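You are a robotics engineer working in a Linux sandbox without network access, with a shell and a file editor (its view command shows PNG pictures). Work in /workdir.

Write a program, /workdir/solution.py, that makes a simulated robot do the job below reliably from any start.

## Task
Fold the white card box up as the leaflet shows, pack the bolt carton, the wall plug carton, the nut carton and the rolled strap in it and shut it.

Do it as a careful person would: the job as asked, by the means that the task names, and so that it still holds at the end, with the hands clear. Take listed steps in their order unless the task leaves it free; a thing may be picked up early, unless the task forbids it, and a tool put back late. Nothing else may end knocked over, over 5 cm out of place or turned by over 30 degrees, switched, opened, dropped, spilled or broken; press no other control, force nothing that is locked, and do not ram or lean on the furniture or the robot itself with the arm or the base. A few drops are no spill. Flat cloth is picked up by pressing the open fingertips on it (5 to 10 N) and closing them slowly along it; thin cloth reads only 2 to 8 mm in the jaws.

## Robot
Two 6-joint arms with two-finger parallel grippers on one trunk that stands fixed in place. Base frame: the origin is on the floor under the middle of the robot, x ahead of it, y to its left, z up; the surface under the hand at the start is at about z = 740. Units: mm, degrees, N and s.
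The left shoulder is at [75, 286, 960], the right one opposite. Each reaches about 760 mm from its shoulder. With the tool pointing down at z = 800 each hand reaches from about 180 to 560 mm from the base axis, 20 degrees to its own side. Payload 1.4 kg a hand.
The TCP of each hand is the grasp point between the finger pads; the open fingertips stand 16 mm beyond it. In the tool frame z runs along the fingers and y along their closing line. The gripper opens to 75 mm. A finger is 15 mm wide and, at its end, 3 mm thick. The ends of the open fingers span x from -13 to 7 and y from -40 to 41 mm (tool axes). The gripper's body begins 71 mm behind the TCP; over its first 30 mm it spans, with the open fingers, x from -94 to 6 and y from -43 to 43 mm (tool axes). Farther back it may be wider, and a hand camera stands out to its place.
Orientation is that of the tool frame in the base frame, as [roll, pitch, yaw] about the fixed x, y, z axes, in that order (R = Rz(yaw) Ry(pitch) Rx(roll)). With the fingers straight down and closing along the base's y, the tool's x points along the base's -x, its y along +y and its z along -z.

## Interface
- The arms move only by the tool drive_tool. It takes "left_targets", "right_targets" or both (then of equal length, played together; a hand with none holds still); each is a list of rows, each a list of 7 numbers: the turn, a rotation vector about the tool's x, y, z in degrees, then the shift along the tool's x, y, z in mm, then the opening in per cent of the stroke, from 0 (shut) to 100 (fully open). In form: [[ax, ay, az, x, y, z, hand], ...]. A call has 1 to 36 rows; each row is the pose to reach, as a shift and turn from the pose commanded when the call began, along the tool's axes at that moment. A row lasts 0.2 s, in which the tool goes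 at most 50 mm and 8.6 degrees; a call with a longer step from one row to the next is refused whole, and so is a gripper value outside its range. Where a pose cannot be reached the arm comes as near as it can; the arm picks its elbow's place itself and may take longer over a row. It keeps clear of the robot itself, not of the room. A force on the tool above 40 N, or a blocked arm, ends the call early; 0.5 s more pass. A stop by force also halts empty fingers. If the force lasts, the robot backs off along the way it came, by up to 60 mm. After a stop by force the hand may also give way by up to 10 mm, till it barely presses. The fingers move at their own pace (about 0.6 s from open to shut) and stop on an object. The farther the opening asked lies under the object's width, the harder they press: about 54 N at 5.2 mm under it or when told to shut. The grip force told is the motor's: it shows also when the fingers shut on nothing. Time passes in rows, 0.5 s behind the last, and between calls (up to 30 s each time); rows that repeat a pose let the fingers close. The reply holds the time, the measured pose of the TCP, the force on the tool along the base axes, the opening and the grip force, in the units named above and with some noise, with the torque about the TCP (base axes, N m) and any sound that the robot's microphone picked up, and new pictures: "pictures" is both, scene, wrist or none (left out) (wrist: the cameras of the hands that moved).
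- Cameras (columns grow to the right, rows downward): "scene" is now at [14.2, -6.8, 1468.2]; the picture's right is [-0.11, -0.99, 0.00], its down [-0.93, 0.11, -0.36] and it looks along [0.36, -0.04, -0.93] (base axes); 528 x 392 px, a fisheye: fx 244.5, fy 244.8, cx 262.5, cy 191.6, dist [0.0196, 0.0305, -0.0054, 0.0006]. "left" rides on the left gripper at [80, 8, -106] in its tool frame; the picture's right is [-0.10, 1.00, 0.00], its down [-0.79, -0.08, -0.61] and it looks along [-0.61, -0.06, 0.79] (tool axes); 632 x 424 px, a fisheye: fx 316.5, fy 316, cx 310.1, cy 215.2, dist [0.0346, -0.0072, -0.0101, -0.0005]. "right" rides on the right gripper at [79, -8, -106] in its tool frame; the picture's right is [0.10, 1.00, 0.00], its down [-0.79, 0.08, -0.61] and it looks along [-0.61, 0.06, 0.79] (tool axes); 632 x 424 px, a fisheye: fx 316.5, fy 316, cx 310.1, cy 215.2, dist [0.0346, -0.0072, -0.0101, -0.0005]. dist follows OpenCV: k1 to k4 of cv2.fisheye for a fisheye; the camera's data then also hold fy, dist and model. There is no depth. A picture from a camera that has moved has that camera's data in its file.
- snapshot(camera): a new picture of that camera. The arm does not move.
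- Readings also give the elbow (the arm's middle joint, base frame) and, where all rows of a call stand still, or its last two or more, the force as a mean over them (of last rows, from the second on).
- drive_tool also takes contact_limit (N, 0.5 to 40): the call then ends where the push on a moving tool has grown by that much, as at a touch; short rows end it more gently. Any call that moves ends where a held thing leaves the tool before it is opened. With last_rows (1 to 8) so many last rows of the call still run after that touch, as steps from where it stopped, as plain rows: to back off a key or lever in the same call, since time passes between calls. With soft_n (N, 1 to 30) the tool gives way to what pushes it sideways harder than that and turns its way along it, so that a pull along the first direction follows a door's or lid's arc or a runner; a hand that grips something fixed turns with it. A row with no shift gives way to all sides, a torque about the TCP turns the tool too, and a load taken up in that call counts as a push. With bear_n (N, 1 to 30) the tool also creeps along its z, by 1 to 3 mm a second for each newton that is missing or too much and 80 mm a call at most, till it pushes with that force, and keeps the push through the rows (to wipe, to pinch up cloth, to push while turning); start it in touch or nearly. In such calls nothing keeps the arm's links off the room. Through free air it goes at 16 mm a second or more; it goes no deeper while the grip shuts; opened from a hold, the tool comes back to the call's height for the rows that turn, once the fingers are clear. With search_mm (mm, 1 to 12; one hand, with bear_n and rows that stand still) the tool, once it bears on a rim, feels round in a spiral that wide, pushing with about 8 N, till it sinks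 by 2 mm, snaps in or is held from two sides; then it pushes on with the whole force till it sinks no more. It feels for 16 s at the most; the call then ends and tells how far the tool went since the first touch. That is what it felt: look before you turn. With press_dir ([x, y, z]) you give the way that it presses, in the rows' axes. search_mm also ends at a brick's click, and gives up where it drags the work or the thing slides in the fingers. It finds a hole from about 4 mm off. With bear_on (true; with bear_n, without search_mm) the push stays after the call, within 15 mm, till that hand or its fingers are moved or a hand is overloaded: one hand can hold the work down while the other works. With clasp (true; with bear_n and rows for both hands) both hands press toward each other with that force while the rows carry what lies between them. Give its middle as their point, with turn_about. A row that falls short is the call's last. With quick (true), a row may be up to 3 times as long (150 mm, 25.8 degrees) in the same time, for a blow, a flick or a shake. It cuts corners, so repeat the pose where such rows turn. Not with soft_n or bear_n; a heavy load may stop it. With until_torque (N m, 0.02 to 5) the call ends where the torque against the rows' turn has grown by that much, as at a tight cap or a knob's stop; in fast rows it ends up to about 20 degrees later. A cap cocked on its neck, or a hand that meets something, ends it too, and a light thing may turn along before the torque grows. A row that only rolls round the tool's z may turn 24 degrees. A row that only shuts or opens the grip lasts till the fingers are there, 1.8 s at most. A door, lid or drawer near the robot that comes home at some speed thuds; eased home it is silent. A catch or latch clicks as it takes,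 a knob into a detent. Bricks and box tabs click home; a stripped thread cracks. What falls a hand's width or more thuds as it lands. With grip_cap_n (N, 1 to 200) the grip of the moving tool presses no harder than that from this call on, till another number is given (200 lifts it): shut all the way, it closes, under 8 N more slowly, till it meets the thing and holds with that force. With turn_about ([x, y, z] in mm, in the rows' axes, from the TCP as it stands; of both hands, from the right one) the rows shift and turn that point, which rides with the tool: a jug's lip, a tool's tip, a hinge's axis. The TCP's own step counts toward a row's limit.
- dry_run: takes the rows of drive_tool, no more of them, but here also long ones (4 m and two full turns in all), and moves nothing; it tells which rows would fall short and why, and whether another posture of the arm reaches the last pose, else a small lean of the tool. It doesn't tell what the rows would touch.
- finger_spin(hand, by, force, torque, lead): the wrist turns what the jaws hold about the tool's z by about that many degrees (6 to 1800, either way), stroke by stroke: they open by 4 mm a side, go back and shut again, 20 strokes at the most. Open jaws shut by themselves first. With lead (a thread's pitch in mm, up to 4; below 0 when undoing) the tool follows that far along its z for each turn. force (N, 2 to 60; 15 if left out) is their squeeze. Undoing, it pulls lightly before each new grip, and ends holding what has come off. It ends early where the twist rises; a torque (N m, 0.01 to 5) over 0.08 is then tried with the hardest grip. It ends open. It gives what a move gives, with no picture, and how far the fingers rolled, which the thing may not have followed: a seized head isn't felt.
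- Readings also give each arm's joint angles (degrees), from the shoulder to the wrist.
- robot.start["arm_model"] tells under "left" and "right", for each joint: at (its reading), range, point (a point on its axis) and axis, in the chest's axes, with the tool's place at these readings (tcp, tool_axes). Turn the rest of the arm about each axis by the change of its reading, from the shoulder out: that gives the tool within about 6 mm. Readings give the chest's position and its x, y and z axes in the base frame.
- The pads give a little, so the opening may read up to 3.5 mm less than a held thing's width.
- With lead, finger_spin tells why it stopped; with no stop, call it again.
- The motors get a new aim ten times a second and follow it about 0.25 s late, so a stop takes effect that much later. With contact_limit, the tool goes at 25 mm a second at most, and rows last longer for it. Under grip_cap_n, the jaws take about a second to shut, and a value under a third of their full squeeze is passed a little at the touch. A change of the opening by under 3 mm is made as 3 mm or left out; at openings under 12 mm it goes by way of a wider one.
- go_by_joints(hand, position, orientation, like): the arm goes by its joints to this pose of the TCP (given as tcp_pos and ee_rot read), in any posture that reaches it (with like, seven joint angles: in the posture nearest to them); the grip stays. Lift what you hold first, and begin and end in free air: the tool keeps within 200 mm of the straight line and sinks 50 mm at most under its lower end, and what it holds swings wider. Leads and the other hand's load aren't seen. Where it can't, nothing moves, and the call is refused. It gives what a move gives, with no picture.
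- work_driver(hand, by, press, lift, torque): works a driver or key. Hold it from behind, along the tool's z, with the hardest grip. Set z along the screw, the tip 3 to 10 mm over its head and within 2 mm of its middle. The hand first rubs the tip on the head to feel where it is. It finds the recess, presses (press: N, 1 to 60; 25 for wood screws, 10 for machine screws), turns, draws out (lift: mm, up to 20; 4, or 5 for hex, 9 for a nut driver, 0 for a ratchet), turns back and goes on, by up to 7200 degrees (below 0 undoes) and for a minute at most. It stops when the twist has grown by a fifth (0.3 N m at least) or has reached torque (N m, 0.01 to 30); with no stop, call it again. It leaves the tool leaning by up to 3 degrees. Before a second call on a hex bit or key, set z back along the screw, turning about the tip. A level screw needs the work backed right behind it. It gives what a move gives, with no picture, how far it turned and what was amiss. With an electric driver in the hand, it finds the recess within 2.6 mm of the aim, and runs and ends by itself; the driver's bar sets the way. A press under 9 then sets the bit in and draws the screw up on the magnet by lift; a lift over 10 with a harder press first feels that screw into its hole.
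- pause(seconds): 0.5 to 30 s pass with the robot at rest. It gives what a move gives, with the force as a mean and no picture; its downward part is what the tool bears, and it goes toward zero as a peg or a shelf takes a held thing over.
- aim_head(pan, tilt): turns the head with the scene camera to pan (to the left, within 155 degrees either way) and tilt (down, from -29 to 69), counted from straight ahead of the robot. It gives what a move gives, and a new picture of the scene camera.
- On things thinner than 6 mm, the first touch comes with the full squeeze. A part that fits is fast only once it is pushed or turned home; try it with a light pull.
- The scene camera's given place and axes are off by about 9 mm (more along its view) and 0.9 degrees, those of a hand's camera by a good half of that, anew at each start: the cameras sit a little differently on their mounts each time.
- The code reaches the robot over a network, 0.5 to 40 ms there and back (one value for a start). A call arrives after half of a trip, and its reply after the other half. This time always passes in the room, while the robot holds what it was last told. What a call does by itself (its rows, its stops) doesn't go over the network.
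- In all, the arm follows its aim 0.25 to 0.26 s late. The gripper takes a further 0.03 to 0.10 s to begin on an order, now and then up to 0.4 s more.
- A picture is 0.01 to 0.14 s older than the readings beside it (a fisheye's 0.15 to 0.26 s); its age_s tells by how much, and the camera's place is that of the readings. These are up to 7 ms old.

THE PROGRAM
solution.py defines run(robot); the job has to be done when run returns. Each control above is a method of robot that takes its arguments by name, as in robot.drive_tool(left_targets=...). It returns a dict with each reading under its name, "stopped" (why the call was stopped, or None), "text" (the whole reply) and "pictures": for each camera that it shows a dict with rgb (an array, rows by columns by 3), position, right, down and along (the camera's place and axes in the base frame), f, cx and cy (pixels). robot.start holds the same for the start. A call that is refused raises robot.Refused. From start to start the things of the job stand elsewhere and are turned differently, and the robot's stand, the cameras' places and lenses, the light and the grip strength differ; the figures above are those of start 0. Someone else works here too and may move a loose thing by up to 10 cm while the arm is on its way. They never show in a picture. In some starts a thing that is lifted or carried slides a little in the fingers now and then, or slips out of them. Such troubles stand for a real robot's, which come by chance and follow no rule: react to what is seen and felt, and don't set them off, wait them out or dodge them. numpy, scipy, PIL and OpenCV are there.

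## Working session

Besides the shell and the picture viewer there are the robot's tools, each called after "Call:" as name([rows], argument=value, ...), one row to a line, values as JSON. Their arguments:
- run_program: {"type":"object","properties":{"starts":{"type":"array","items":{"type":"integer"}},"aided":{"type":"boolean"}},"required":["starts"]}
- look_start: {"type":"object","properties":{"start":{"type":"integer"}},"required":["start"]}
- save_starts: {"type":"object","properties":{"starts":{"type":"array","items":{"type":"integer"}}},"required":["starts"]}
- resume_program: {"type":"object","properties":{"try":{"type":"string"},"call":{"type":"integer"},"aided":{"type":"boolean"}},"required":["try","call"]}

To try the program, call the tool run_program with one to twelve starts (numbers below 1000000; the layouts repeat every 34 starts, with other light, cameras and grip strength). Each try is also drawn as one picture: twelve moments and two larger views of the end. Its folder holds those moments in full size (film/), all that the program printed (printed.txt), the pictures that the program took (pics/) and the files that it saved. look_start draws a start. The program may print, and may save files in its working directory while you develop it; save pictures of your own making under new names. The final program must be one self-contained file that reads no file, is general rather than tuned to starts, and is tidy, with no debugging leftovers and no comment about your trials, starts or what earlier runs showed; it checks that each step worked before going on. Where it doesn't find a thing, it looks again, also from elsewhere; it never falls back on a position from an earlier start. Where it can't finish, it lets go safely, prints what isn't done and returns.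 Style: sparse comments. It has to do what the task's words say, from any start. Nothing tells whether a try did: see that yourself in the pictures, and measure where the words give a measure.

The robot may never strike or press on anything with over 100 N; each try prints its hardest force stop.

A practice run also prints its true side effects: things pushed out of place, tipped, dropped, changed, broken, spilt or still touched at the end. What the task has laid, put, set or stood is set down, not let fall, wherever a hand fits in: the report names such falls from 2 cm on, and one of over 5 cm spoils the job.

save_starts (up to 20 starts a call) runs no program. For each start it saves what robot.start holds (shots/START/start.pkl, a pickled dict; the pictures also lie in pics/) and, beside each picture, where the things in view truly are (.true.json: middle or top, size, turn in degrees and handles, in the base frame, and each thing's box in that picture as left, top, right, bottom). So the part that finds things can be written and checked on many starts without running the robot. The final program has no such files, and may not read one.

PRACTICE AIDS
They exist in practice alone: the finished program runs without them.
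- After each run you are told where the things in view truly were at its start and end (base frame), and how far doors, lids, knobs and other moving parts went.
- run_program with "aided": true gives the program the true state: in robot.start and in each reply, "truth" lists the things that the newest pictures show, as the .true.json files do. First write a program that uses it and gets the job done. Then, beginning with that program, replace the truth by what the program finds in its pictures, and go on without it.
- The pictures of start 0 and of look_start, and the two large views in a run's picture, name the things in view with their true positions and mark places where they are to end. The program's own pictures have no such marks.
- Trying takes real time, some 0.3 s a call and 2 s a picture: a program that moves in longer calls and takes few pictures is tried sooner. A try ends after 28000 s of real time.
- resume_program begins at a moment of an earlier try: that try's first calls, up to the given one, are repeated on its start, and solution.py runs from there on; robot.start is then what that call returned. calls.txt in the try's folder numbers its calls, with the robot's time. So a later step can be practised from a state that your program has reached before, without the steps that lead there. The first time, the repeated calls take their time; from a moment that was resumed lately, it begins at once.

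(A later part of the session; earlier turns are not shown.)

```bash
cd /workdir; cat src/f_steps.py | sed -n 1,330p
```

```text
# Getting ready

def find_edge(view, bench):
    """Where the bench's front edge lies: the first line across at which the wood gives way to something darker."""
    x, y = np.meshgrid(np.arange(460, 120, -3.0), np.arange(-450, 600, 10.0), indexing='ij')
    uv = view.project(np.stack([x, y, bench + 0 * x], -1))
    level, wood = np.log(sample(view.rgb[..., 0] + 10.0, uv, 255)), sample(view.likeness('wood'), uv, 0) > 0
    drops = ((level[:-6] - level[6:] > 0.18) & wood[:-6]).mean(1)
    first = np.argmax(drops > min(0.28, 0.55 * drops.max()))
    return x[first + 3 + drops[first:first + 6].argmax(), 0]


def survey(job):
    """Finds the blank, the board with the fittings and the bench's edge."""
    for arm in job.arms:
        job.park(arm)
    for pan, tilt in ((0, 60), (25, 66), (-25, 66), (0, 45)):
        job.call('aim_head', pan=pan, tilt=tilt)
        job.wait(0.5)
        view, belief = job.view('scene'), job.belief.copy()
        belief['box'] = 430, 150, 0
        job.search(belief, view, 300, np.arange(-180, 180, 6))
        belief.loosen('box', [15, 15, 1])
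        if belief.fit([view])[1] > 0.5:
            job.belief = belief
            return take_stock(job)
    raise Failed('the flat box is nowhere to be seen')


def take_stock(job):
    view, bench = job.view('scene'), job.belief['bench']
    score, board = view.find('board', [BOARD], [480, -120, bench + BOARD_HEIGHT], 330, 6, np.arange(0, 180, 6), 18)
    if score < 0.25:
        raise Failed('the board with the fittings is nowhere to be seen')
    job.board, job.edge = board, find_edge(view, bench)
    for name in ITEMS:
        job.spot(name, view, job.board[:3, 3], 150)


def calibrate(job, arm, poses):
    """Looks at the blank from several sides, to learn the errors of the arm's readings and of its camera."""
    for p, lean, heading, camera in poses:
        T = job.at(p, aim(lean, heading, camera))
        if ease(arm, [T]) > 0:
            job.travel(arm, T, STROKE)
            job.belief.fit_fingers(job.view(arm.h))
            job.look(arm.h, stray=0.2)


def ease(arm, path):
    """Least margin that the arm has along a path."""
    q, worst = arm.solve(path[0]), 99
    for T in path:
        if q is None:
            return -99
        q, miss = arm.chain.ik(T, q)
        worst = min(worst, (q - arm.chain.lo).min(), (arm.chain.hi - q).min(), q[2] - 35, 99 - 99 * miss,
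                    plate_gap(arm_beads(arm.chain, q, 40)) - 6)
    return worst


def outward(job, arm, p):
    """Heading from the shoulder to a point, in the box's frame, and how far that is."""
    way = p[:2] - arm.chain.point[0, :2]
    return azimuth(way) - yaw_of(job.frame), np.linalg.norm(way)


def hold(job, arm, p, R, force, opening=0, against=(0, 0, 0)):
    """Presses the fingertips on the flat card, braced against a push that is to come."""
    if arm.busy:
        arm.lift(20)
    job.approach(arm, lambda: job.at([*p, 20], R), opening)
    forces = [k * k * job.along(against) - k * force * UP for k in (0.1, 0.3, 0.5, 0.7, 0.82, 0.92, 1)]
    arm.move([job.at([*p, CARD], R)] * len(forces), force=forces, step=8)
    job.wait(0.5)


def clear_of_board(job, outlines, x, y, yaw):
    """The first place from y on where the outlines, given in the box's frame, lie clear of the board."""
    points = np.vstack([np.linspace(o[:, :2], np.roll(o[:, :2], 1, 0), 12).reshape(-1, 2) for o in outlines])
    while outline_distance(apply(job.board, BOARD)[:, :2], points @ rz(yaw)[:2, :2].T + [x, y]).min() < 20:
        y += 4
    return x, y, yaw


def drag_blank(job, within, near_work=False):
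    """Slides the blank to where both arms can work on it: clear of the leaflet or, for near work, of the robot."""
    left = job.left
    room = [p[3] for p in PANELS.values()] + [rectangle(70, 40) + [-20, -185, 0]]
    x = np.clip(386, job.edge + 45, None if near_work else job.edge + 155)
    goal = pose([*clear_of_board(job, room, x, 245, 0)[:2], job.belief['bench']])
    # Far to the left the right arm has little reach to spare.
    limits = iter(np.clip(286 - goal[1, 3], 9, within) * np.array([1, 1, 1.2, 1.5, 2, 2.5, 3]))

    def there():
        limit = next(limits)
        return np.linalg.norm(job.frame[:2, 3] - goal[:2, 3]) < limit and abs(yaw_of(job.frame)) < 0.3 * limit

    def drag(_):
        heading, far = outward(job, left, job.frame[:3, 3])
        hold(job, left, [0, 0], aim(np.interp(far, [400, 560], [0, 28]), heading / 2, 180 + heading / 2), 14, STROKE)
        start, end = left.goal, goal @ inv(job.frame) @ left.goal
        # The blank turns only while it slides, so a short way gets a detour.
        short = apart(start, end)[0] < 50 and abs(yaw_of(job.frame)) > 2
        end = turn(end[:3, 3], UP, np.clip(-0.4 * yaw_of(job.frame), -3, 3)) @ end
        for T in [pose(50 * ALONG) @ blend(start, end, 0.8)] * int(short) + [end]:
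            left.move([left.goal, T], force=6.5 * unit(T[:3, 3] - left.goal[:3, 3]) - 14 * UP, step=14, still=1)
        job.belief.reset('box', [*goal[:2, 3], 0], [9, 9, 4])
        left.move(end, force=-14 * UP)
        left.lift(90)

    def check():
        job.look('left', 'scene')
        return there()
    if not there():
        if job.right.busy:
            job.right.lift(20)
        job.park(job.right)
        job.insist('the box could not be brought within reach', left, drag, check, 6)


def prepare(job):
    heading, _ = outward(job, job.left, job.frame[:3, 3])
    calibrate(job, job.left, [((-50, 40, 160), 10, heading, 180), ((-60, 40, 80), 10, heading, 120),
                              ((-40, 80, 80), 35, heading, 200), ((-40, 120, 90), 20, heading - 40, 250)])
    drag_blank(job, 10, True)
    calibrate(job, job.left, [((100, 0, 70), 8, 180, 90), ((0, 30, 70), 35, -90, 180), ((-90, 0, 70), 8, 0, 90),
                              ((0, 170, 80), 45, -30, 240)])
    job.park(job.left)
    calibrate(job, job.right, [((-30, -170, 160), 20, 70, 180), ((-60, -130, 70), 40, 20, 180),
                               ((-60, -150, 70), 25, 55, 250), ((-30, -110, 80), 50, 75, 165),
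                               ((-70, -150, 70), 16, 90, 180)])
    job.park(job.right)
    job.look('scene', stray=0.2)
    take_stock(job)


# The sides and their ears

def radial(s, angle):
    return np.array([s * np.cos(np.radians(angle)), 0, np.sin(np.radians(angle))])


def lower_tip(R, opening=STROKE):
    """The open fingertip that is nearer to the bench."""
    return np.array([0, -np.sign(R[2, 1]) * opening / 2, 16])


def catch(job, arm, edge, inward, R, push, attempt):
    """Sets a fingertip on the bench beside a flat panel. Gives the plan that presses it to the panel's edge and
    starts to rise, so that friction takes the edge along."""
    tip, depth = lower_tip(R), (-4, -6, -3, -8)[attempt % 4]
    beside = np.r_[(edge - (7 + 2 * (attempt % 3)) * inward)[:2], 0]
    job.approach(arm, lambda: job.at(beside + 16 * UP, R, tip), STROKE)
    arm.move(job.at(beside + depth * UP, R, tip), step=9, point=tip, still=1)
    rows = [(depth, f) for f in (3, 6, 9)] + [(z, np.interp(z, [0, 6], [10, push])) for z in np.r_[depth:3, 4, 6]]
    return [(job.at([*edge[:2], z], R, tip), STROKE, job.along(f * inward + max(z, 0) / 4 * UP)) for z, f in rows]


def lift_side(job, arm, s, hinge, attempt):
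    out, R, push = s * ACROSS, aim(6, 90 + 90 * s, 90), 16 + min(attempt, 3)
    tip = lower_tip(R)

    def at(angle, clear=0):
        return job.at(hinge + 53 * radial(s, angle) - 2 * UP + clear * out, R, tip)

    def force(angle):
        return job.along(min(angle / 2.6, 5) * radial(s, angle + 90)
                         - np.interp(angle, [28, 48], [push, 8]) * radial(s, 0.8 * angle))
    plan = catch(job, arm, hinge + 53 * out, -out, R, push, attempt)
    arm.play(plan + [(at(t), STROKE, force(t)) for t in range(10, 47, 3)], step=8, point=tip, still=2)
    clear = job.at(hinge + 53 * radial(s, 28) + 12 * out + 40 * UP, aim(-s * 5, 180, 90), tip)
    arm.move([at(40, 3), at(28, 8), at(28, 12), clear], point=tip, still=2)


def bend_side(job, arm, s, hinge, start, most):
    """Pushes a raised side over, well past upright, since it springs back."""
    out, R = s * ACROSS, aim(8, 90 + 90 * s, 90)
    low = min(16, 53 * np.sin(np.radians(start)))

    def opening(angle):
        return np.interp(angle, [70, 120], [STROKE, 25])

    def tip(angle):
        return np.array([0, np.sign(R[:, 1] @ out) * opening(angle) / 2, 16])

    def at(angle, shift=0):
        at_edge = 53 * radial(s, angle) - R[:, 2] * low / R[2, 2]
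        on_face = 37 * radial(s, angle) + 1.5 * radial(s, angle - 90)
        return job.at(hinge + at_edge + np.clip((angle - 65) / 20, 0, 1) * (on_face - at_edge) + shift, R, tip(angle))

    def force(angle):
        return job.along(-3 * np.clip((80 - angle) / 55, 0, 1) * radial(s, angle / 2)
                         + np.interp(angle, [25, 50, 135, 150], [0, 3, 3, 6]) * radial(s, angle + 90))
    job.travel(arm, at(start, 9 * out + (low + 8) * UP), opening(start))
    angles = np.r_[np.linspace(start, 136, int((136 - start) / 7) + 2), np.linspace(138, most, 7)]
    arm.play([(at(start, 9 * out), opening(start), np.zeros(3))] + [(at(t), opening(t), force(t)) for t in angles],
             step=9, point=tip(most), still=2)
    job.wait(5)
    arm.play([(at(t), opening(t), np.zeros(3)) for t in (120, 100, 80, 74)], step=35, still=1)
    arm.move(pose(60 * UP) @ arm.goal, still=2)


def fold_sides(job):
    left, right = job.arms
    for s, name in ((-1, 'near side'), (1, 'far side')):
        def act(attempt):
            if job.angles[name] < 14:
                holder = ([4, 0], aim(48, 54, 147), 21.5) if s > 0 else ([5, -50], aim(54, 77, 170), 25)
                hold(job, right, *holder, against=6 * s * ACROSS)
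                lift_side(job, left, s, np.array([s * 101.5, 15 + 15 * s, CARD / 2]), attempt)
            else:
                hold(job, right, [-5, -57], aim(54, 77, 170), 22)
                bend_side(job, left, s, np.array([s * 101.5, 5 + 5 * s, CARD / 2]), job.angles[name], 150 + attempt)

        def check():
            job.look('left', unknown={name: (0, 50 if job.angles[name] < 14 else 90)})
            return job.angles[name] > 76
        if job.angles[name] <= 76:
            drag_blank(job, 12 if s > 0 and job.edge < 230 else 16, s < 0)
            job.travel(left, job.at([s * 130, 30 + 30 * s, 100], aim(0, 0, 90)), STROKE)
            job.insist(f'the {name} is not folded up', left, act, check, 8)
    job.travel(left, job.at([100, 90, 110], aim(0, 0, 120)), 36)
    right.lift(20)


def fold_ear(job, arm, s, t, side, ear, most=152):
    x, z = s * t * ALONG, -s * ACROSS
    grasp = place([s * 134, t * (106 if s < 0 else 118), CARD / 2], np.array([x, np.cross(z, x), z]).T)

    def at(angle, back=0, upright=None):
        angles = {side: upright or (job.angles[side] + 87) / 2, ear: angle}
        return unfold(job.frame, angles)[ear] @ grasp @ pose([0, 0, -back])
    job.approach(arm, lambda: at(job.angles[ear], 32), 36, loose={side: 2, ear: 2})
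    start = job.angles[ear]
    arm.move(at(start), still=1)
    arm.grip(0)
    arm.move([pose(-1.5 * UP) @ at(a, 0, 86) for a in np.linspace(start, most, 29)], still=2)
    job.wait(4)
    arm.move([at(a) for a in np.linspace(most, 88, 10)])
    arm.grip(30)
    arm.move([at(88, 48), at(88, 52) @ pose([0, -30 * t, 0])], still=2)


def fold_ears(job):
    left = job.left
    drag_blank(job, 30)
    for R in (aim(lean, 75, 165) for lean in (48, 44, 40, 36)):
        if block_gap(hand_beads(job.at([10, -174, CARD], R), 0), job.blocks()) > 4:
            break
    hold(job, job.right, [10, -174], R, 22)
    for s, end in ((1, 'far'), (-1, 'near')):
        for t, which in ((1, 'back'), (-1, 'front')):
            side, ear = f'{end} side', f'{end} {which} ear'

            def check():
                job.look('left', unknown={ear: (0, 90)}, loose={side: 3})
                return job.angles[ear] > 78
            if job.angles[ear] <= 78:
                job.insist(f'the {ear} is not folded in', left, lambda _: fold_ear(job, left, s, t, side, ear), check)
    job.right.lift(20)


# The double front wall

FRONT = -15  # where along the wall the right hand works


def on_front(wall, top, inner, r, panel='inner'):
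    """Point on the outer face of the wall or the inner wall, r from that panel's crease."""
    poses = unfold(np.eye(4), dict(wall=wall, top=top, inner=inner))
    return apply(poses[panel], PANELS[panel][1] * [0, 1, 0] - r * ALONG)


def lift_front(job, arm, attempt, push=14, rise=77):
    R = aim(16, 90, 180)
    tip = lower_tip(R)

    def at(height, clear=0):
        v = -187.5 + 1.25 * (111 - np.sqrt(111 ** 2 - height ** 2)) - clear
        return job.at([-20, v, height], aim(16 + 8 * height / rise, 90, 180), tip)
    plan = catch(job, arm, np.array([-20, -187.5, 0]), ALONG, R, push, attempt)
    plan += [(at(h), STROKE, job.along([0, np.interp(h, [40, rise], [push, 5]), 2])) for h in range(14, rise + 1, 7)]
    arm.play(plan, step=9, point=tip, still=5)
    arm.move([at(0.7 * rise, 8), at(0.5 * rise, 25), at(0.6 * rise, 30)], point=tip, still=2)


def crease_top(job, arm, pin):
    """Bends the inner wall up while the other hand pins the outer wall."""
    plan = []
    for angle in np.linspace(28, 104, 12):
        lean = np.interp(angle, [30, 70], [46, 52])
        p = on_front(0, angle - 8, 8, 51) + 12 * rx(-max(angle, 104 - lean)) @ ALONG + FRONT * ACROSS
        force = np.interp(angle, [28, 53], [1, 3.5]) * rx(-angle) @ UP + ALONG
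        plan.append((job.at(p, rx(lean) @ aim(0, 0, 180), [0, 3, 16]), 0, job.along(force)))
    under = plan[0][0]
    job.travel(arm, pose(job.along([0, -25, 12])) @ under, 0)
    arm.move([pose(job.along([0, -12, 0])) @ under, under], step=14, still=1)
    R = aim(35, -90, 180)
    pin.lift(20)
    pin.move([job.at([-22, -40, 35], R), job.at([-22, -105, 28], R)])
    pin.move([job.at([-22, -107, CARD], R)] * 3, force=np.outer([0.1, 0.5, 1], -18 * UP), step=6)
    try:
        arm.play(plan, still=1)
        job.wait(3)
        arm.play([(T, 0, np.zeros(3)) for T, _, _ in plan[:0:-2]])
        arm.move(pose(job.along([0, -35, 15])) @ arm.goal)
    finally:
        pin.move([pin.goal, job.at([-22, -100, 25], R), job.at([-20, -40, 35], R)])


def roll_plan(job, wall, top, inner):
    """Closed fingers raise the wall; then they open, one bears on the wall and the other curls the inner wall over."""
    plan = []

    def add(p, lean, gap, corner, push, down):
        R = rx(lean) @ aim(42 * np.clip((52 - lean) / 35, 0, 1) * (gap > 0), 0, 180)
        tip = [5 * np.clip((52 - lean) / 10, 0, 1) * (gap > 0), gap / 2 + corner, 16]
        plan.append((job.at(p + FRONT * ACROSS, R, tip), gap, job.along([0, push, -down])))
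    for angle in np.linspace(wall, 86, 11):
        lean, force = np.interp(angle, [30, 70], [48, 52]), np.interp(angle, [wall, max(wall + 9, 45)], [1, 3.5])
        p, down = on_front(angle, 0, 0, 52.9, 'wall'), rx(-max(angle, 104 - lean)) @ ALONG
        p = p + down * min(9, (p[2] - 2.5) / -down[2], 3 + (angle - wall) / 7 + wall / 3)
        add(p, lean, 0, 3, force * np.sin(np.radians(angle)) + 2, -force * np.cos(np.radians(angle)) * (angle > wall))
    add(on_front(85, 0, 0, 52, 'wall'), 52, 8, 3, 2, 0)
    # wall, top, inner, place on the inner wall, push, press
    keys = np.array([(84, top, inner, -4, 2, 0), (82, top + 9, inner + 3, 14, 2, 1),
                     (82, top + 16, inner + 6, 32, 2, 2), (82, 85, max(16, inner + 8), 35, 2, 3),
```

```bash
cd /workdir; sed -n 330,480p src/f_steps.py
```

```text
                     (82, top + 16, inner + 6, 32, 2, 2), (82, 85, max(16, inner + 8), 35, 2, 3),
                     (86, 88, max(46, inner + 12), 36, 2, 4), (90, 82, 78, 37, 2, 3), (90, 88, 92, 37, 1, 1)], float)
    for j, (a, b) in enumerate(zip(keys, keys[1:])):
        n = int(max(np.abs(b - a)[:3].max(), (b - a)[:3].sum(), (b - a)[3] * 1.3) / 7) + 1
        for t in np.arange(j > 0, n + 1) / n:
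            wall, top, inner, r, push, down = a + t * (b - a)
            p, behind = on_front(wall, top, inner, r), on_front(wall, 0, 0, 42, 'wall')
            lean = np.clip(np.degrees(np.arctan2(*(p - behind)[:0:-1])), 2, 52)
            corner = np.interp(wall + top + inner + lean, [170, 190], [3, 0])
            gap = (p - (behind if lean > 2.1 else on_front(wall, 0, 0, 52.9, 'wall'))) @ rx(lean) @ ALONG - corner
            add(p, lean, gap, corner, push, down)
    return plan


def roll_front(job, arm):
    plan = roll_plan(job, *(max(job.angles[name], 0) for name in ('wall', 'top', 'inner')))
    job.travel(arm, pose(job.along([0, -40, 12])) @ plan[0][0], 0)
    arm.move(pose(job.along([0, -12, 0])) @ plan[0][0])
    # The fingers stay a little open until they are down, or they would seize the wall too high.
    slack = [max(0, 24 - gap) * (k > len(plan) - 6) for k, (_, gap, _) in enumerate(plan)]
    arm.play([(pose(job.along(s / 2 * ALONG)) @ T, gap + s, F) for (T, gap, F), s in zip(plan, slack)], still=3)
    # The tabs scrape on the floor; lifting the pinched wall lets them slide to their slots.
    for rise in (3, 6, 9, 12):
        arm.move(pose(rise * UP) @ plan[-1][0], 6, still=2)
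        if arm.gap < 12:
            break
    arm.move(plan[-1][0], force=-2 * UP)


def lock_tabs(job, arm, pincher, attempt):
    """Presses on the top of the pinched wall, so that the tabs drop into their slots as the pinch opens."""
    R, spot = aim(8, 180, 90), np.array([68, -72.5 + (0, 3, -3)[attempt % 3], 57])
    clicks = job.clicks
    for name, angle in (('wall', 89.5), ('top', 74), ('inner', 105)):
        job.belief.reset(name, angle, 1)
    if arm.busy:
        arm.lift(20)
    job.approach(arm, lambda: job.at(spot + 22 * UP, R), 0, stray=2, loose={'near side': 3, 'far side': 3})
    arm.move([job.at(spot, R)] * 2, force=[-3 * UP, -8 * UP], step=8, still=1)
    for force in (8, 14, 20):
        arm.move(arm.goal, force=-force * UP)
        pincher.grip(16 if job.clicks == clicks else 30, 4)
        if job.clicks > clicks:
            break
        pincher.grip(3)
    pincher.grip(30)
    arm.move([arm.goal] * 2, force=[-14 * UP, -20 * UP], still=3)
    arm.lift(50)


def fold_front(job):
    left, right = job.arms

    def pin_floor():
        if not left.busy:
            hold(job, left, [-15, 22], aim(22, -90, 180), 23, against=-4 * ALONG)

    def start(attempt):
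        pin_floor()
        if job.angles['wall'] < 9 and job.angles['top'] < 30:
            lift_front(job, right, attempt)
        else:
            crease_top(job, right, left)

    def started():
        job.look('right', unknown={'wall': (0, 28), 'top': (0, 60)}, loose={'inner': 2})
        return job.angles['top'] > 35

    def roll(attempt):
        if job.angles['top'] + job.angles['inner'] > 160:
            take_wall(job, right, FRONT, 42)
        else:
            pin_floor()
            job.clicks = 0
            roll_front(job, right)
        if 7 < right.gap < 17:
            lock_tabs(job, left, right, attempt)
        right.grip(30)
        right.move([right.goal @ pose([0, 0, -30]), pose(35 * UP) @ right.goal @ pose([0, 0, -30])], still=2)

    def locked():
        job.belief['wall'] = 89
        if not left.busy:
            job.travel(left, job.at([20, 50, 110], aim(22, -90, 180)), 0)
        job.travel(right, job.at([-40, -130, 130], aim(25, 70, 190)), 60)
        top, inner = ((87, 88), (92, 93)) if job.clicks else ((71, 73), (105, 107))
        standing = {'wall': (89, 89), 'top': top, 'inner': inner}
        sprung = {'wall': (10, 55), 'top': (49, 51), 'inner': (0, 60)}
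        job.look('right', 'scene', stray=2, unknown=[standing, sprung], loose={'near side': 3, 'far side': 3})
        job.clicks *= job.angles['top'] + job.angles['inner'] > 160
        return job.clicks > 0
    drag_blank(job, 30)
    if job.angles['top'] <= 35:
        job.travel(right, job.at([-20, -200, 70], aim(16, 90, 180)), STROKE)
        job.insist('the front wall is not folded up', right, start, started, 8)
        job.clicks = 0
    if not job.clicks:
        job.insist("the inner wall's tabs have not clicked home", right, roll, locked, 5)
    for name, angle in (('wall', 89.5), ('top', 88), ('inner', 91.5)):
        job.belief.reset(name, angle, 0.2)
    job.park(right)


# Back wall and lid

def wall_grasp(u, lean):
    return place([u, -73.3, 27], aim(lean, 0, 180))


def take_wall(job, arm, u, lean):
    """Grips the front wall, to steer the box by it."""
    grasp = wall_grasp(u, lean)
    for _ in range(3):
        job.approach(arm, lambda: job.frame @ pose(48 * UP) @ grasp, 32, stray=2)
        arm.move(job.frame @ grasp, still=1, contact_limit=20)
        arm.grip(3)
        if 6 < arm.gap < 17:
            job.grasp = grasp
            return
        arm.grip(32)
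        arm.lift(50)
    raise Failed('the front wall could not be gripped')


def steer(job, arm, x=None, y=None, yaw=None, tilt=0):
    """Slides the gripped box over the bench, or tips it forward."""
    was = np.r_[job.belief['box'], job.belief['tilt']]
    goal = np.array([*(was[:3] if x is None else (x, y, yaw)), tilt])
    path = [pose([s[0], s[1], job.belief['bench']], rz(s[2])) @ turn(PIVOT, ACROSS, s[3]) @ job.grasp
            for s in np.linspace(was, goal, 6 if x is None else 14)]
    job.belief.reset('box', goal[:3], [3, 3, 1.5] if x is None else [6, 6, 3])
    job.belief.reset('tilt', tilt, 2 if tilt else 0.5)
    arm.move(path, force=-(1 if tilt else 2.5) * UP, still=2)


def let_go(job, arm):
    arm.grip(26)
    arm.lift(60)
    job.belief.reset('tilt', 0, 0.05)


def hand_over(job):
    """The left hand brings the box to where the right one can take it."""
    take_wall(job, job.left, 0, 0)
    steer(job, job.left, max(420, job.edge + 65), 190, 0)
    let_go(job, job.left)
    job.look('left', stray=3)
    job.travel(job.left, pose([330, 430, 900], aim(30, -40, 220)), 0)


def seize(job, u=-45, lean=36):
```

```bash
cd /workdir; sed -n 58,120p runs/114_start540/notes.txt | cut -c1-260
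```

```text
[177] check<fold_ears l q 65 0.81 [372 251   1   0] err [  7.5 -10.3  -1.1   0. ] nfe=89(88)
[178] == fold_front clock 365.7
[181] approach<hold<pin_floor l q 47 0.77 [372 252   1   0] err [ 6.9 -9.5 -1.1  0. ]
[185] approach<catch<lift_front r q 48 0.82 [372 252   1   0] err [ 7.1 -9.1 -1.3  0. ]
[189] started<fold_front r q 53 0.82 [372 253   1   0] err [ 7.1 -8.  -1.2  0. ] wall=19(15) top=5(11)*
[200] started<fold_front r q 35 0.67 [372 254   1   0] err [ 6.1 -6.6 -1.1  0. ] wall=7(8) top=52(51)
[202] approach<hold<pin_floor l q 47 0.65 [372 253   1   0] err [ 6.2 -7.9 -0.9  0. ]
[208]   !! roll_front<roll<fold_front stopped in row 8 (right hand): the held thing left the tool; the commanded pose is now the measured one
[210]   !! roll_front<roll<fold_front stopped in row 3 (right hand): the held thing left the tool; the commanded pose is now the measured one
[219] approach<lock_tabs<roll l q 17 0.54 [374 251   2   0] err [ 8.  -8.1 -0.2 -1. ] wall=90(90) top=74(71) inner=105(110) ns=87(88) fs=87(88)
[230]   !! grip<lock_tabs<roll heard: click, click
[234]   !! roll<fold_front right hand out of reach, approached as far as the arm can: row 1 (row 1: the arm would meet the robot's body; short by 9.0 mm and 1.0 degrees)
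[236]   !! travel<locked<fold_front right hand out of reach, approached as far as the arm can: row 1 (row 1: the arm would meet the robot's body; short by 21.0 mm and 1.0 degrees)
[239] locked<fold_front rs q 37 0.59 [372 251   2   0] err [ 6.7 -7.9 -1.   0. ] wall=51(90)* top=47(89)* inner=-1(90)* ns=90(89) fs=90(89)
[242] approach<hold<pin_floor ls q 37 0.42 [371 250   2   0] err [ 6.2 -9.  -1.2  0. ] wall=49(90)* top=52(89)* inner=0(90)*
[253] approach<lock_tabs<roll l q 17 0.53 [373 248   2   0] err [ 7.8 -7.8 -1.5 -1. ] wall=90(90) top=74(88)* inner=105(92)*
[268]   !! roll<fold_front right hand out of reach, approached as far as the arm can: row 1 (row 1: the arm would meet the robot's body; short by 16.0 mm and 1.0 degrees)
[270]   !! travel<locked<fold_front right hand out of reach, approached as far as the arm can: row 1 (row 1: the arm would meet the robot's body; short by 24.0 mm and 1.0 degrees)
[272] locked<fold_front rs q 30 0.70 [370 247   4   0] err [ 6.5 -7.6 -1.1  0. ] top=73(94)* inner=106(86)*
[275] approach<take_wall<roll r q 37 0.75 [373 246   3   0] err [ 8.9 -8.8 -2.   0. ] top=72(94)* inner=107(86)*
[279] approach<lock_tabs<roll l q 23 0.69 [376 243   4   0] err [10.6 -6.  -1.4  0. ] top=74(93)* inner=105(88)*
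[294]   !! roll<fold_front right hand out of reach, approached as far as the arm can: row 1 (row 1: the arm would meet the robot's body; short by 10.0 mm and 0.0 degrees)
[296]   !! travel<locked<fold_front right hand out of reach, approached as far as the arm can: row 1 (row 1: the arm would meet the robot's body; short by 22.0 mm and 0.0 degrees)
[298] locked<fold_front rs q 37 0.71 [371 242   4   0] err [ 6.8 -7.3 -1.2  0. ] top=76(94)* inner=109(85)*
[301] approach<take_wall<roll r q 39 0.76 [374 241   3   0] err [10.1 -7.6 -1.6  0. ] top=76(94)* inner=109(85)*
[305] approach<lock_tabs<roll l q 23 0.68 [376 239   4   0] err [10.9 -7.4 -1.3  0. ] top=74(94)* inner=105(86)*
[320]   !! roll<fold_front right hand out of reach, approached as far as the arm can: row 1 (row 1: the arm would meet the robot's body; short by 9.0 mm and 0.0 degrees)
[322]   !! travel<locked<fold_front right hand out of reach, approached as far as the arm can: row 1 (row 1: the arm would meet the robot's body; short by 7.0 mm and 0.0 degrees)
[324] locked<fold_front rs q 50 0.71 [371 238   4   0] err [ 6.1 -8.5 -1.1  0. ] top=72(94)* inner=101(85)*
[327] approach<take_wall<roll r q 35 0.61 [372 237   4   0] err [ 6.7 -9.2 -1.3  0. ] top=72(94)* inner=100(85)*
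[331] approach<lock_tabs<roll l q 24 0.69 [375 234   4   0] err [ 9.1 -8.2 -1.   0. ] top=74(94)* inner=105(87)*
[346]   !! roll<fold_front right hand out of reach, approached as far as the arm can: row 1 (row 1: the arm would meet the robot's body; short by 10.0 mm and 0.0 degrees)
[348]   !! travel<locked<fold_front right hand out of reach, approached as far as the arm can: row 1 (row 1: the arm would meet the robot's body; short by 22.0 mm and 0.0 degrees)
[350] locked<fold_front rs q 38 0.75 [372 233   4   0] err [ 6.7 -9.2 -0.8  0. ] top=75(93)* inner=110(86)*
[350] FAILED Failed("the inner wall's tabs have not clicked home") 
[353] == fold_front clock 755.7
[355] approach<take_wall<roll r q 37 0.78 [374 231   4   0] err [  8.7 -10.5  -1.3   0. ] top=74(93)* inner=110(86)*
[359] approach<lock_tabs<roll l q 25 0.71 [376 229   4   0] err [ 9.8 -8.  -2.   0. ] top=74(93)* inner=105(87)*
[374]   !! roll<fold_front right hand out of reach, approached as far as the arm can: row 1 (row 1: the arm would meet the robot's body; short by 4.0 mm and 0.0 degrees)
[379] locked<fold_front rs q 78 0.67 [371 228   5   0] err [ 5.9 -8.4 -1.3 -0. ] wall=87(90) top=80(94)* inner=108(86)*
[381] approach<take_wall<roll r q 39 0.76 [373 229   4   0] err [ 8.1 -6.8 -1.7 -0. ] top=79(94)* inner=109(86)*
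[385] approach<lock_tabs<roll l q 25 0.74 [375 229   5   0] err [ 9.2 -9.3 -1.3 -0. ] wall=91(90) top=74(94)* inner=105(87)*
[400]   !! roll<fold_front right hand out of reach, approached as far as the arm can: row 2 (row 2: the arm would meet the robot's body; short by 18.0 mm and 1.0 degrees)
[402]   !! travel<locked<fold_front right hand out of reach, approached as far as the arm can: row 1 (row 1: the arm would meet the robot's body; short by 40.0 mm and 1.0 degrees)
[404] locked<fold_front rs q 49 0.72 [372 229   5   0] err [ 6.9 -9.  -2.  -0. ] top=75(93)* inner=110(86)*
[407] approach<take_wall<roll r q 36 0.79 [372 230   5   0] err [ 7.3 -8.5 -2.1 -0. ] top=74(93)* inner=111(86)*
[411] approach<lock_tabs<roll l q 23 0.68 [375 230   5   0] err [10.  -9.3 -1.9 -0. ] top=74(93)* inner=105(87)*
[426]   !! roll<fold_front right hand out of reach, approached as far as the arm can: row 2 (row 2: the arm would meet the robot's body; short by 17.0 mm and 1.0 degrees)
[428]   !! travel<locked<fold_front right hand out of reach, approached as far as the arm can: row 1 (row 1: the arm would meet the robot's body; short by 36.0 mm and 1.0 degrees)
[430] locked<fold_front rs q 54 0.77 [372 230   6   0] err [ 7.3 -9.6 -1.4 -0. ] top=75(93)* inner=109(86)*
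[433] approach<take_wall<roll r q 38 0.79 [374 231   5   0] err [ 8.9 -9.4 -1.7 -0. ] top=75(93)* inner=110(86)*
[437] approach<lock_tabs<roll l q 24 0.69 [376 230   5   0] err [ 8.7 -8.2 -1.5 -0. ] top=74(93)* inner=105(88)*
[452]   !! roll<fold_front right hand out of reach, approached as far as the arm can: row 3 (row 3: the arm would meet the other arm; short by 13.0 mm and 0.0 degrees)
[457] locked<fold_front rs q 77 0.66 [372 230   6   0] err [ 6.3 -7.6 -1.2 -0. ] wall=87(90) top=81(94)* inner=107(86)*
[459] approach<take_wall<roll r q 40 0.75 [376 231   6   0] err [10.  -6.9 -1.5 -0. ] top=81(94)* inner=107(86)*
[463] approach<lock_tabs<roll l q 23 0.70 [377 231   6   0] err [ 9.6 -9.1 -1.1 -0. ] wall=91(90) top=74(94)* inner=105(87)*
[478]   !! roll<fold_front right hand out of reach, approached as far as the arm can: row 3 (row 3: the arm would meet the other arm; short by 6.0 mm and 0.0 degrees)
[483] locked<fold_front rs q 77 0.66 [372 232   6   0] err [ 6.  -7.8 -1.8 -0.1] wall=87(90) top=80(93)* inner=108(86)*
[483] FAILED Failed("the inner wall's tabs have not clicked home") 
[485] == fold_front clock 1091.2
[487] approach<take_wall<roll r q 41 0.74 [375 232   6   0] err [ 8.9 -8.  -2.  -0. ] top=79(93)* inner=109(86)*
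[491] approach<lock_tabs<roll l q 23 0.69 [377 231   6   0] err [ 9.8 -7.  -1.7 -0. ] wall=91(90) top=74(94)* inner=105(87)*
[506]   !! roll<fold_front right hand out of reach, approached as far as the arm can: row 3 (row 3: the arm would meet the other arm; short by 12.0 mm and 0.0 degrees)
```

```bash
cd /workdir; sed -n 225,243p runs/114_start540/calls.txt | cut -c1-200; python3 dev/pv.py 114_start540 237 238 239 271 272 2>&1 | tail -3; cat src/e_job.py
```

```text
225 454.1 s drive_tool
226 455.7 s drive_tool
227 456.4 s drive_tool
228 458.0 s drive_tool
229 459.6 s drive_tool
230 461.1 s drive_tool
231 462.7 s drive_tool
232 464.2 s drive_tool
233 465.6 s drive_tool
234 466.4 s drive_tool
235 471.5 s drive_tool
236 472.4 s drive_tool
237 473.1 s go_by_joints
238 473.1 s snapshot
239 473.2 s snapshot
240 484.2 s drive_tool
241 484.2 s snapshot
242 484.5 s snapshot
243 487.4 s drive_tool


# The state of the job

PARKED = np.array([-45, 15, 100, 60, 90, 0.0])


def between(q0, q1, step=7):
    return list(np.linspace(q0, q1, int(np.abs(q1 - q0).max() / step) + 2)[1:])


def solid(outline, height):
    return [np.vstack([outline, outline + height * UP])]


def better(fit, bolder):
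    return bolder if bolder[0] > fit[0] + 5 else fit


class Job:
    """The robot, and what it knows of the box and the bench."""

    def __init__(self, robot):
        self.robot, self.now = robot, dict(robot.start)
        self.belief = Belief()
        self.arms = self.left, self.right = Arm(self, 'left'), Arm(self, 'right')
        self.white, self.items, self.unpacked = {}, {}, list(ITEMS)
        self.edge = self.board = self.grasp = self.carried = None
        self.clicks = self.stops = 0
        self.buckle = np.zeros(3)

    def call(self, control, **arguments):
        reply = dict(getattr(self.robot, control)(**arguments))
        self.clicks += str(reply.get('heard')).count('click')
        stops = int(re.match(r'\d+', str(reply.get('stops so far', self.stops)))[0])
        if stops > self.stops:
            self.stops, reply['stopped'] = stops, reply.get('stopped') or 'stopped by force'
        self.now.update(reply)
        return reply

    def wait(self, seconds):
        if self.call('pause', seconds=seconds)['stopped']:
            for arm in self.arms:
                arm.resync()
                arm.adrift = True
            raise Stopped('an arm was stopped by force')

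    @property
    def frame(self):
        return self.belief.frame

    @property
    def angles(self):
        return self.belief.angles

    def at(self, p, R, point=TIP):
        """Tool pose from a place and axes in the box's frame."""
        return self.frame @ place(p, R, point)

    def along(self, v):
        return self.frame[:3, :3] @ v

    # Seeing

    def drift(self, arm, q):
        """The slack in an arm's joints is new after a long move."""
        keep = np.exp(-np.abs(q - arm.seen_at).max() / 30 - 0.05)
        self.belief.loosen(arm.h + ' slack', SLACK * np.sqrt(1 - keep ** 2), keep)
        arm.seen_at = q
        self.trim()

    def trim(self):
        for arm in self.arms:
            arm.set_zero(self.belief[arm.h + ' zero'] + self.belief[arm.h + ' slack'])

    def view(self, camera):
        arm = self.arms[HANDS.index(camera)] if camera in HANDS else None
        view = View(self.call('snapshot', camera=camera)['pictures'][camera], arm)
        if arm:
            self.drift(arm, arm.aimed)
        self.belief.aim_view(view)
        view.mask(np.vstack([a.beads() + [0, 0, 0, 4 * (a is not arm)] for a in self.arms]))
        view.white = self.white.setdefault(camera, view.whitest())
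        return view

    def search(self, belief, view, reach, yaws):
        """Sets the box where its outline matches the white in the picture."""
        shape = [apply(T, np.c_[PANELS[name][3], np.full(len(PANELS[name][3]), CARD)])
                 for name, T in unfold(turn(PIVOT, ACROSS, belief['tilt']), belief.angles).items()]
        _, T = view.find('card', shape, belief.footing[:3, 3], reach, 6, yaws, 24)
        belief.reset('box', [*T[:2, 3], yaw_of(T)], [9, 9, 2.5])

    def fit(self, prior, views, cases):
        """Best fit over the ranges of the unknown angles: support, share of the edges seen, and the belief."""
        best = None
        for case in cases:
            for values in itertools.product(*[np.linspace(a, b, int((b - a + 14) / 15) + 1) for a, b in case.values()]):
                belief = prior.copy()
                for (name, (a, b)), value in zip(case.items(), values):
                    belief.reset(name, value, 6 if b > a else 2)
                trial = *belief.fit(views), belief
                best = trial if best is None or trial[0] > best[0] else best
        return best

    def look(self, *cameras, stray=1.0, unknown={}, loose={}):
        """Takes pictures and brings the belief up to date. `unknown` gives a range for each crease that may
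        lie anywhere in it, or a list of such cases; `loose` a spread for those that may have shifted a little."""
        views = [self.view(camera) for camera in cameras]
        cases = unknown if isinstance(unknown, list) else [unknown]
        self.belief.loosen('box', [stray, stray, stray / 2.5])
        for name, spread in loose.items():
            self.belief.loosen(name, spread)
        support, share, belief = self.fit(self.belief, views, cases)
        was, leeway = self.belief['box'][:2], 25 + 3 * self.belief.spread('box')[0]
        if share < 0.35:
            wider = self.belief.copy()
            for name, spread in {'box': [8, 8, 2], **dict.fromkeys(loose, 8)}.items():
                wider.loosen(name, spread)
            support, share, belief = better((support, share, belief), self.fit(wider, views, cases))
        if share < 0.5 and (self.carried or not any(arm.busy for arm in self.arms)):
            if 'scene' not in cameras:
                views.append(self.view('scene'))
                support, share, belief = self.fit(self.belief, views, cases)
            moved = self.belief.copy()
            for name in cases[0]:
                moved[name] = belief[name]
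            self.search(moved, next(v for v in views if not v.arm), 150, moved['box'][2] + np.arange(-48, 49, 6))
            support, share, belief = better((support, share, belief), self.fit(moved, views, cases))
        if share > 0.25 or unknown:
            self.belief = belief
        for view in views:
            self.belief.aim_view(view)
        self.trim()
        if np.linalg.norm(self.belief['box'][:2] - was) > leeway:
            raise Failed('the box has been moved')

    def spot(self, name, view, at, reach):
        """Looks for an item in a picture, and notes it if it is there."""
        outline, bench = ITEMS[name][0], self.belief['bench']
        yaws = np.arange(0, 180, 9) if len(outline) == 4 else [0]
        cell = 2 if view.arm else 3.5
        at = [*at[:2], min(at[2], bench + BOARD_HEIGHT)]
        score, T = view.find(name, solid(outline, ITEM_HEIGHT), at, reach, cell, yaws, 9)
        if score < 0.5 or T[0, 3] > self.edge + BENCH_DEPTH:
            return False
        grid = np.c_[np.mgrid[-80:81:5, -50:51:5].reshape(2, -1).T, np.zeros(33 * 21)]
        around = view.project(apply(T, grid[np.abs(outline_distance(outline[:, :2], grid[:, :2]) - 14) < 9]))
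        board, wood = ((sample(view.likeness(ground), around, 0) > 0).sum() for ground in ('board', 'wood'))
        inside = outline_distance(PANELS['floor'][3], apply(inv(self.frame), T[None, :3, 3])[:, :2])[0] < 0
        z = bench + (CARD if inside else BOARD_HEIGHT * (board > 0.7 * wood))
        if abs(z - T[2, 3]) > 1:
            score, T = view.find(name, solid(outline, ITEM_HEIGHT), [*T[:2, 3], z], 40, cell, yaws, 9)
        self.items[name] = T
        return True

    # Moving

    def blocks(self):
        """Outline and top of what stands on the bench, and of the leaflet behind it."""
        bench, found = self.belief['bench'], []
        if self.board is not None:
            outline = apply(self.board, BOARD)[:, :2]
            found += [(outline, bench + BOARD_HEIGHT),
                      (rectangle(600, 600)[:, :2] + [self.edge + 300, outline[:, 1].min() - 320], bench + 50)]
            leaflet = rectangle(200, 900)[:, :2] + [self.edge + 462, outline[:, 1].max() + 480]
            found += [(leaflet + [0.36 * z, 0], bench + z + 60) for z in range(0, 300, 60)]
        return found + self.item_blocks()

    def item_blocks(self, but=None):
        return [(apply(T, ITEMS[name][0])[:, :2], T[2, 3] + ITEM_HEIGHT)
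                for name, T in self.items.items() if name != but]

    def clearance(self, arm, q, opening, scene):
        balls, (poses, other, blocks) = arm_beads(arm.chain, q, opening), scene
        height = (balls[:, 2] - balls[:, 3]).min() - self.belief['bench']
        return np.array([min(card_gaps(balls, poses).values()), bead_gap(balls, other),
                         min(height, plate_gap(balls)), block_gap(balls, blocks)])

    def travel(self, arm, T, opening):
        """Takes a hand to a pose through free air, as low as is safe."""
        arm.verify()
        q1 = arm.reach(T)
        self.drift(arm, q1)
        q0, scene = arm.aimed, (unfold(self.frame, self.angles), arm.other.beads(), self.blocks())
        ends = np.minimum(self.clearance(arm, q0, arm.opening, scene), self.clearance(arm, q1, opening, scene))
        need, best = np.minimum(ends - 3, [14, 30, 10, 14]), None
        for height in (0, 45, 80, 120, 170, 230, 290):
            vias = [arm.chain.ik(pose(UP * max(0, self.belief['bench'] + height - apply(G, TIP)[2])) @ G, q)[0]
                    for G, q in ((arm.goal, q0), (T, q1))]
            vias = np.clip(vias, arm.chain.lo + [5, 5, 15, 5, 5, 5], arm.chain.hi - 5)
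            legs = between(q0, vias[0], 3), between(*vias), between(vias[1], q1, 3)
            gaps = [arm.opening] * len(legs[0]) + list(np.linspace(arm.opening, opening, len(legs[1])))
            gaps += [opening] * len(legs[2])
            way = sum(legs, [])
            short = min((self.clearance(arm, q, gap, scene) - need).min() for q, gap in zip(way, gaps))
            if best is None or short > best[0]:
                best = short, way, gaps
            if short >= 0:
                break
        arm.move([arm.chain.fk(q)[0] for q in best[1][:-1]] + [T], best[2], step=45, still=2)
        arm.anchor()

    def approach(self, arm, target, opening, *cameras, **sight):
        """Travels to the pose that target() gives and looks from there, again if that shifts the pose."""
        for _ in range(3):
            T = target()
            self.travel(arm, T, opening)
            self.look(arm.h, *cameras, **sight)
            if apart(T, target())[0] < 12:
                return

    def park(self, arm):
        self.travel(arm, arm.chain.fk(PARKED)[0], 36)

    def back_off(self, arm):
        arm.aimed, self.carried = arm.joints, None
        arm.move(arm.goal, arm.gap + 14 if 1 < arm.gap < 60 else None, point=arm.point, still=3)
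        arm.move(pose(15 * UP) @ arm.goal @ pose([0, 0, -25]), still=1)

    def insist(self, what, arm, act, check, tries=4):
        """Acts until the check passes."""
        for attempt in range(tries):
            try:
                act(attempt)
            except Stopped:
                self.back_off(arm)
            if check():
                return
        raise Failed(what)
```

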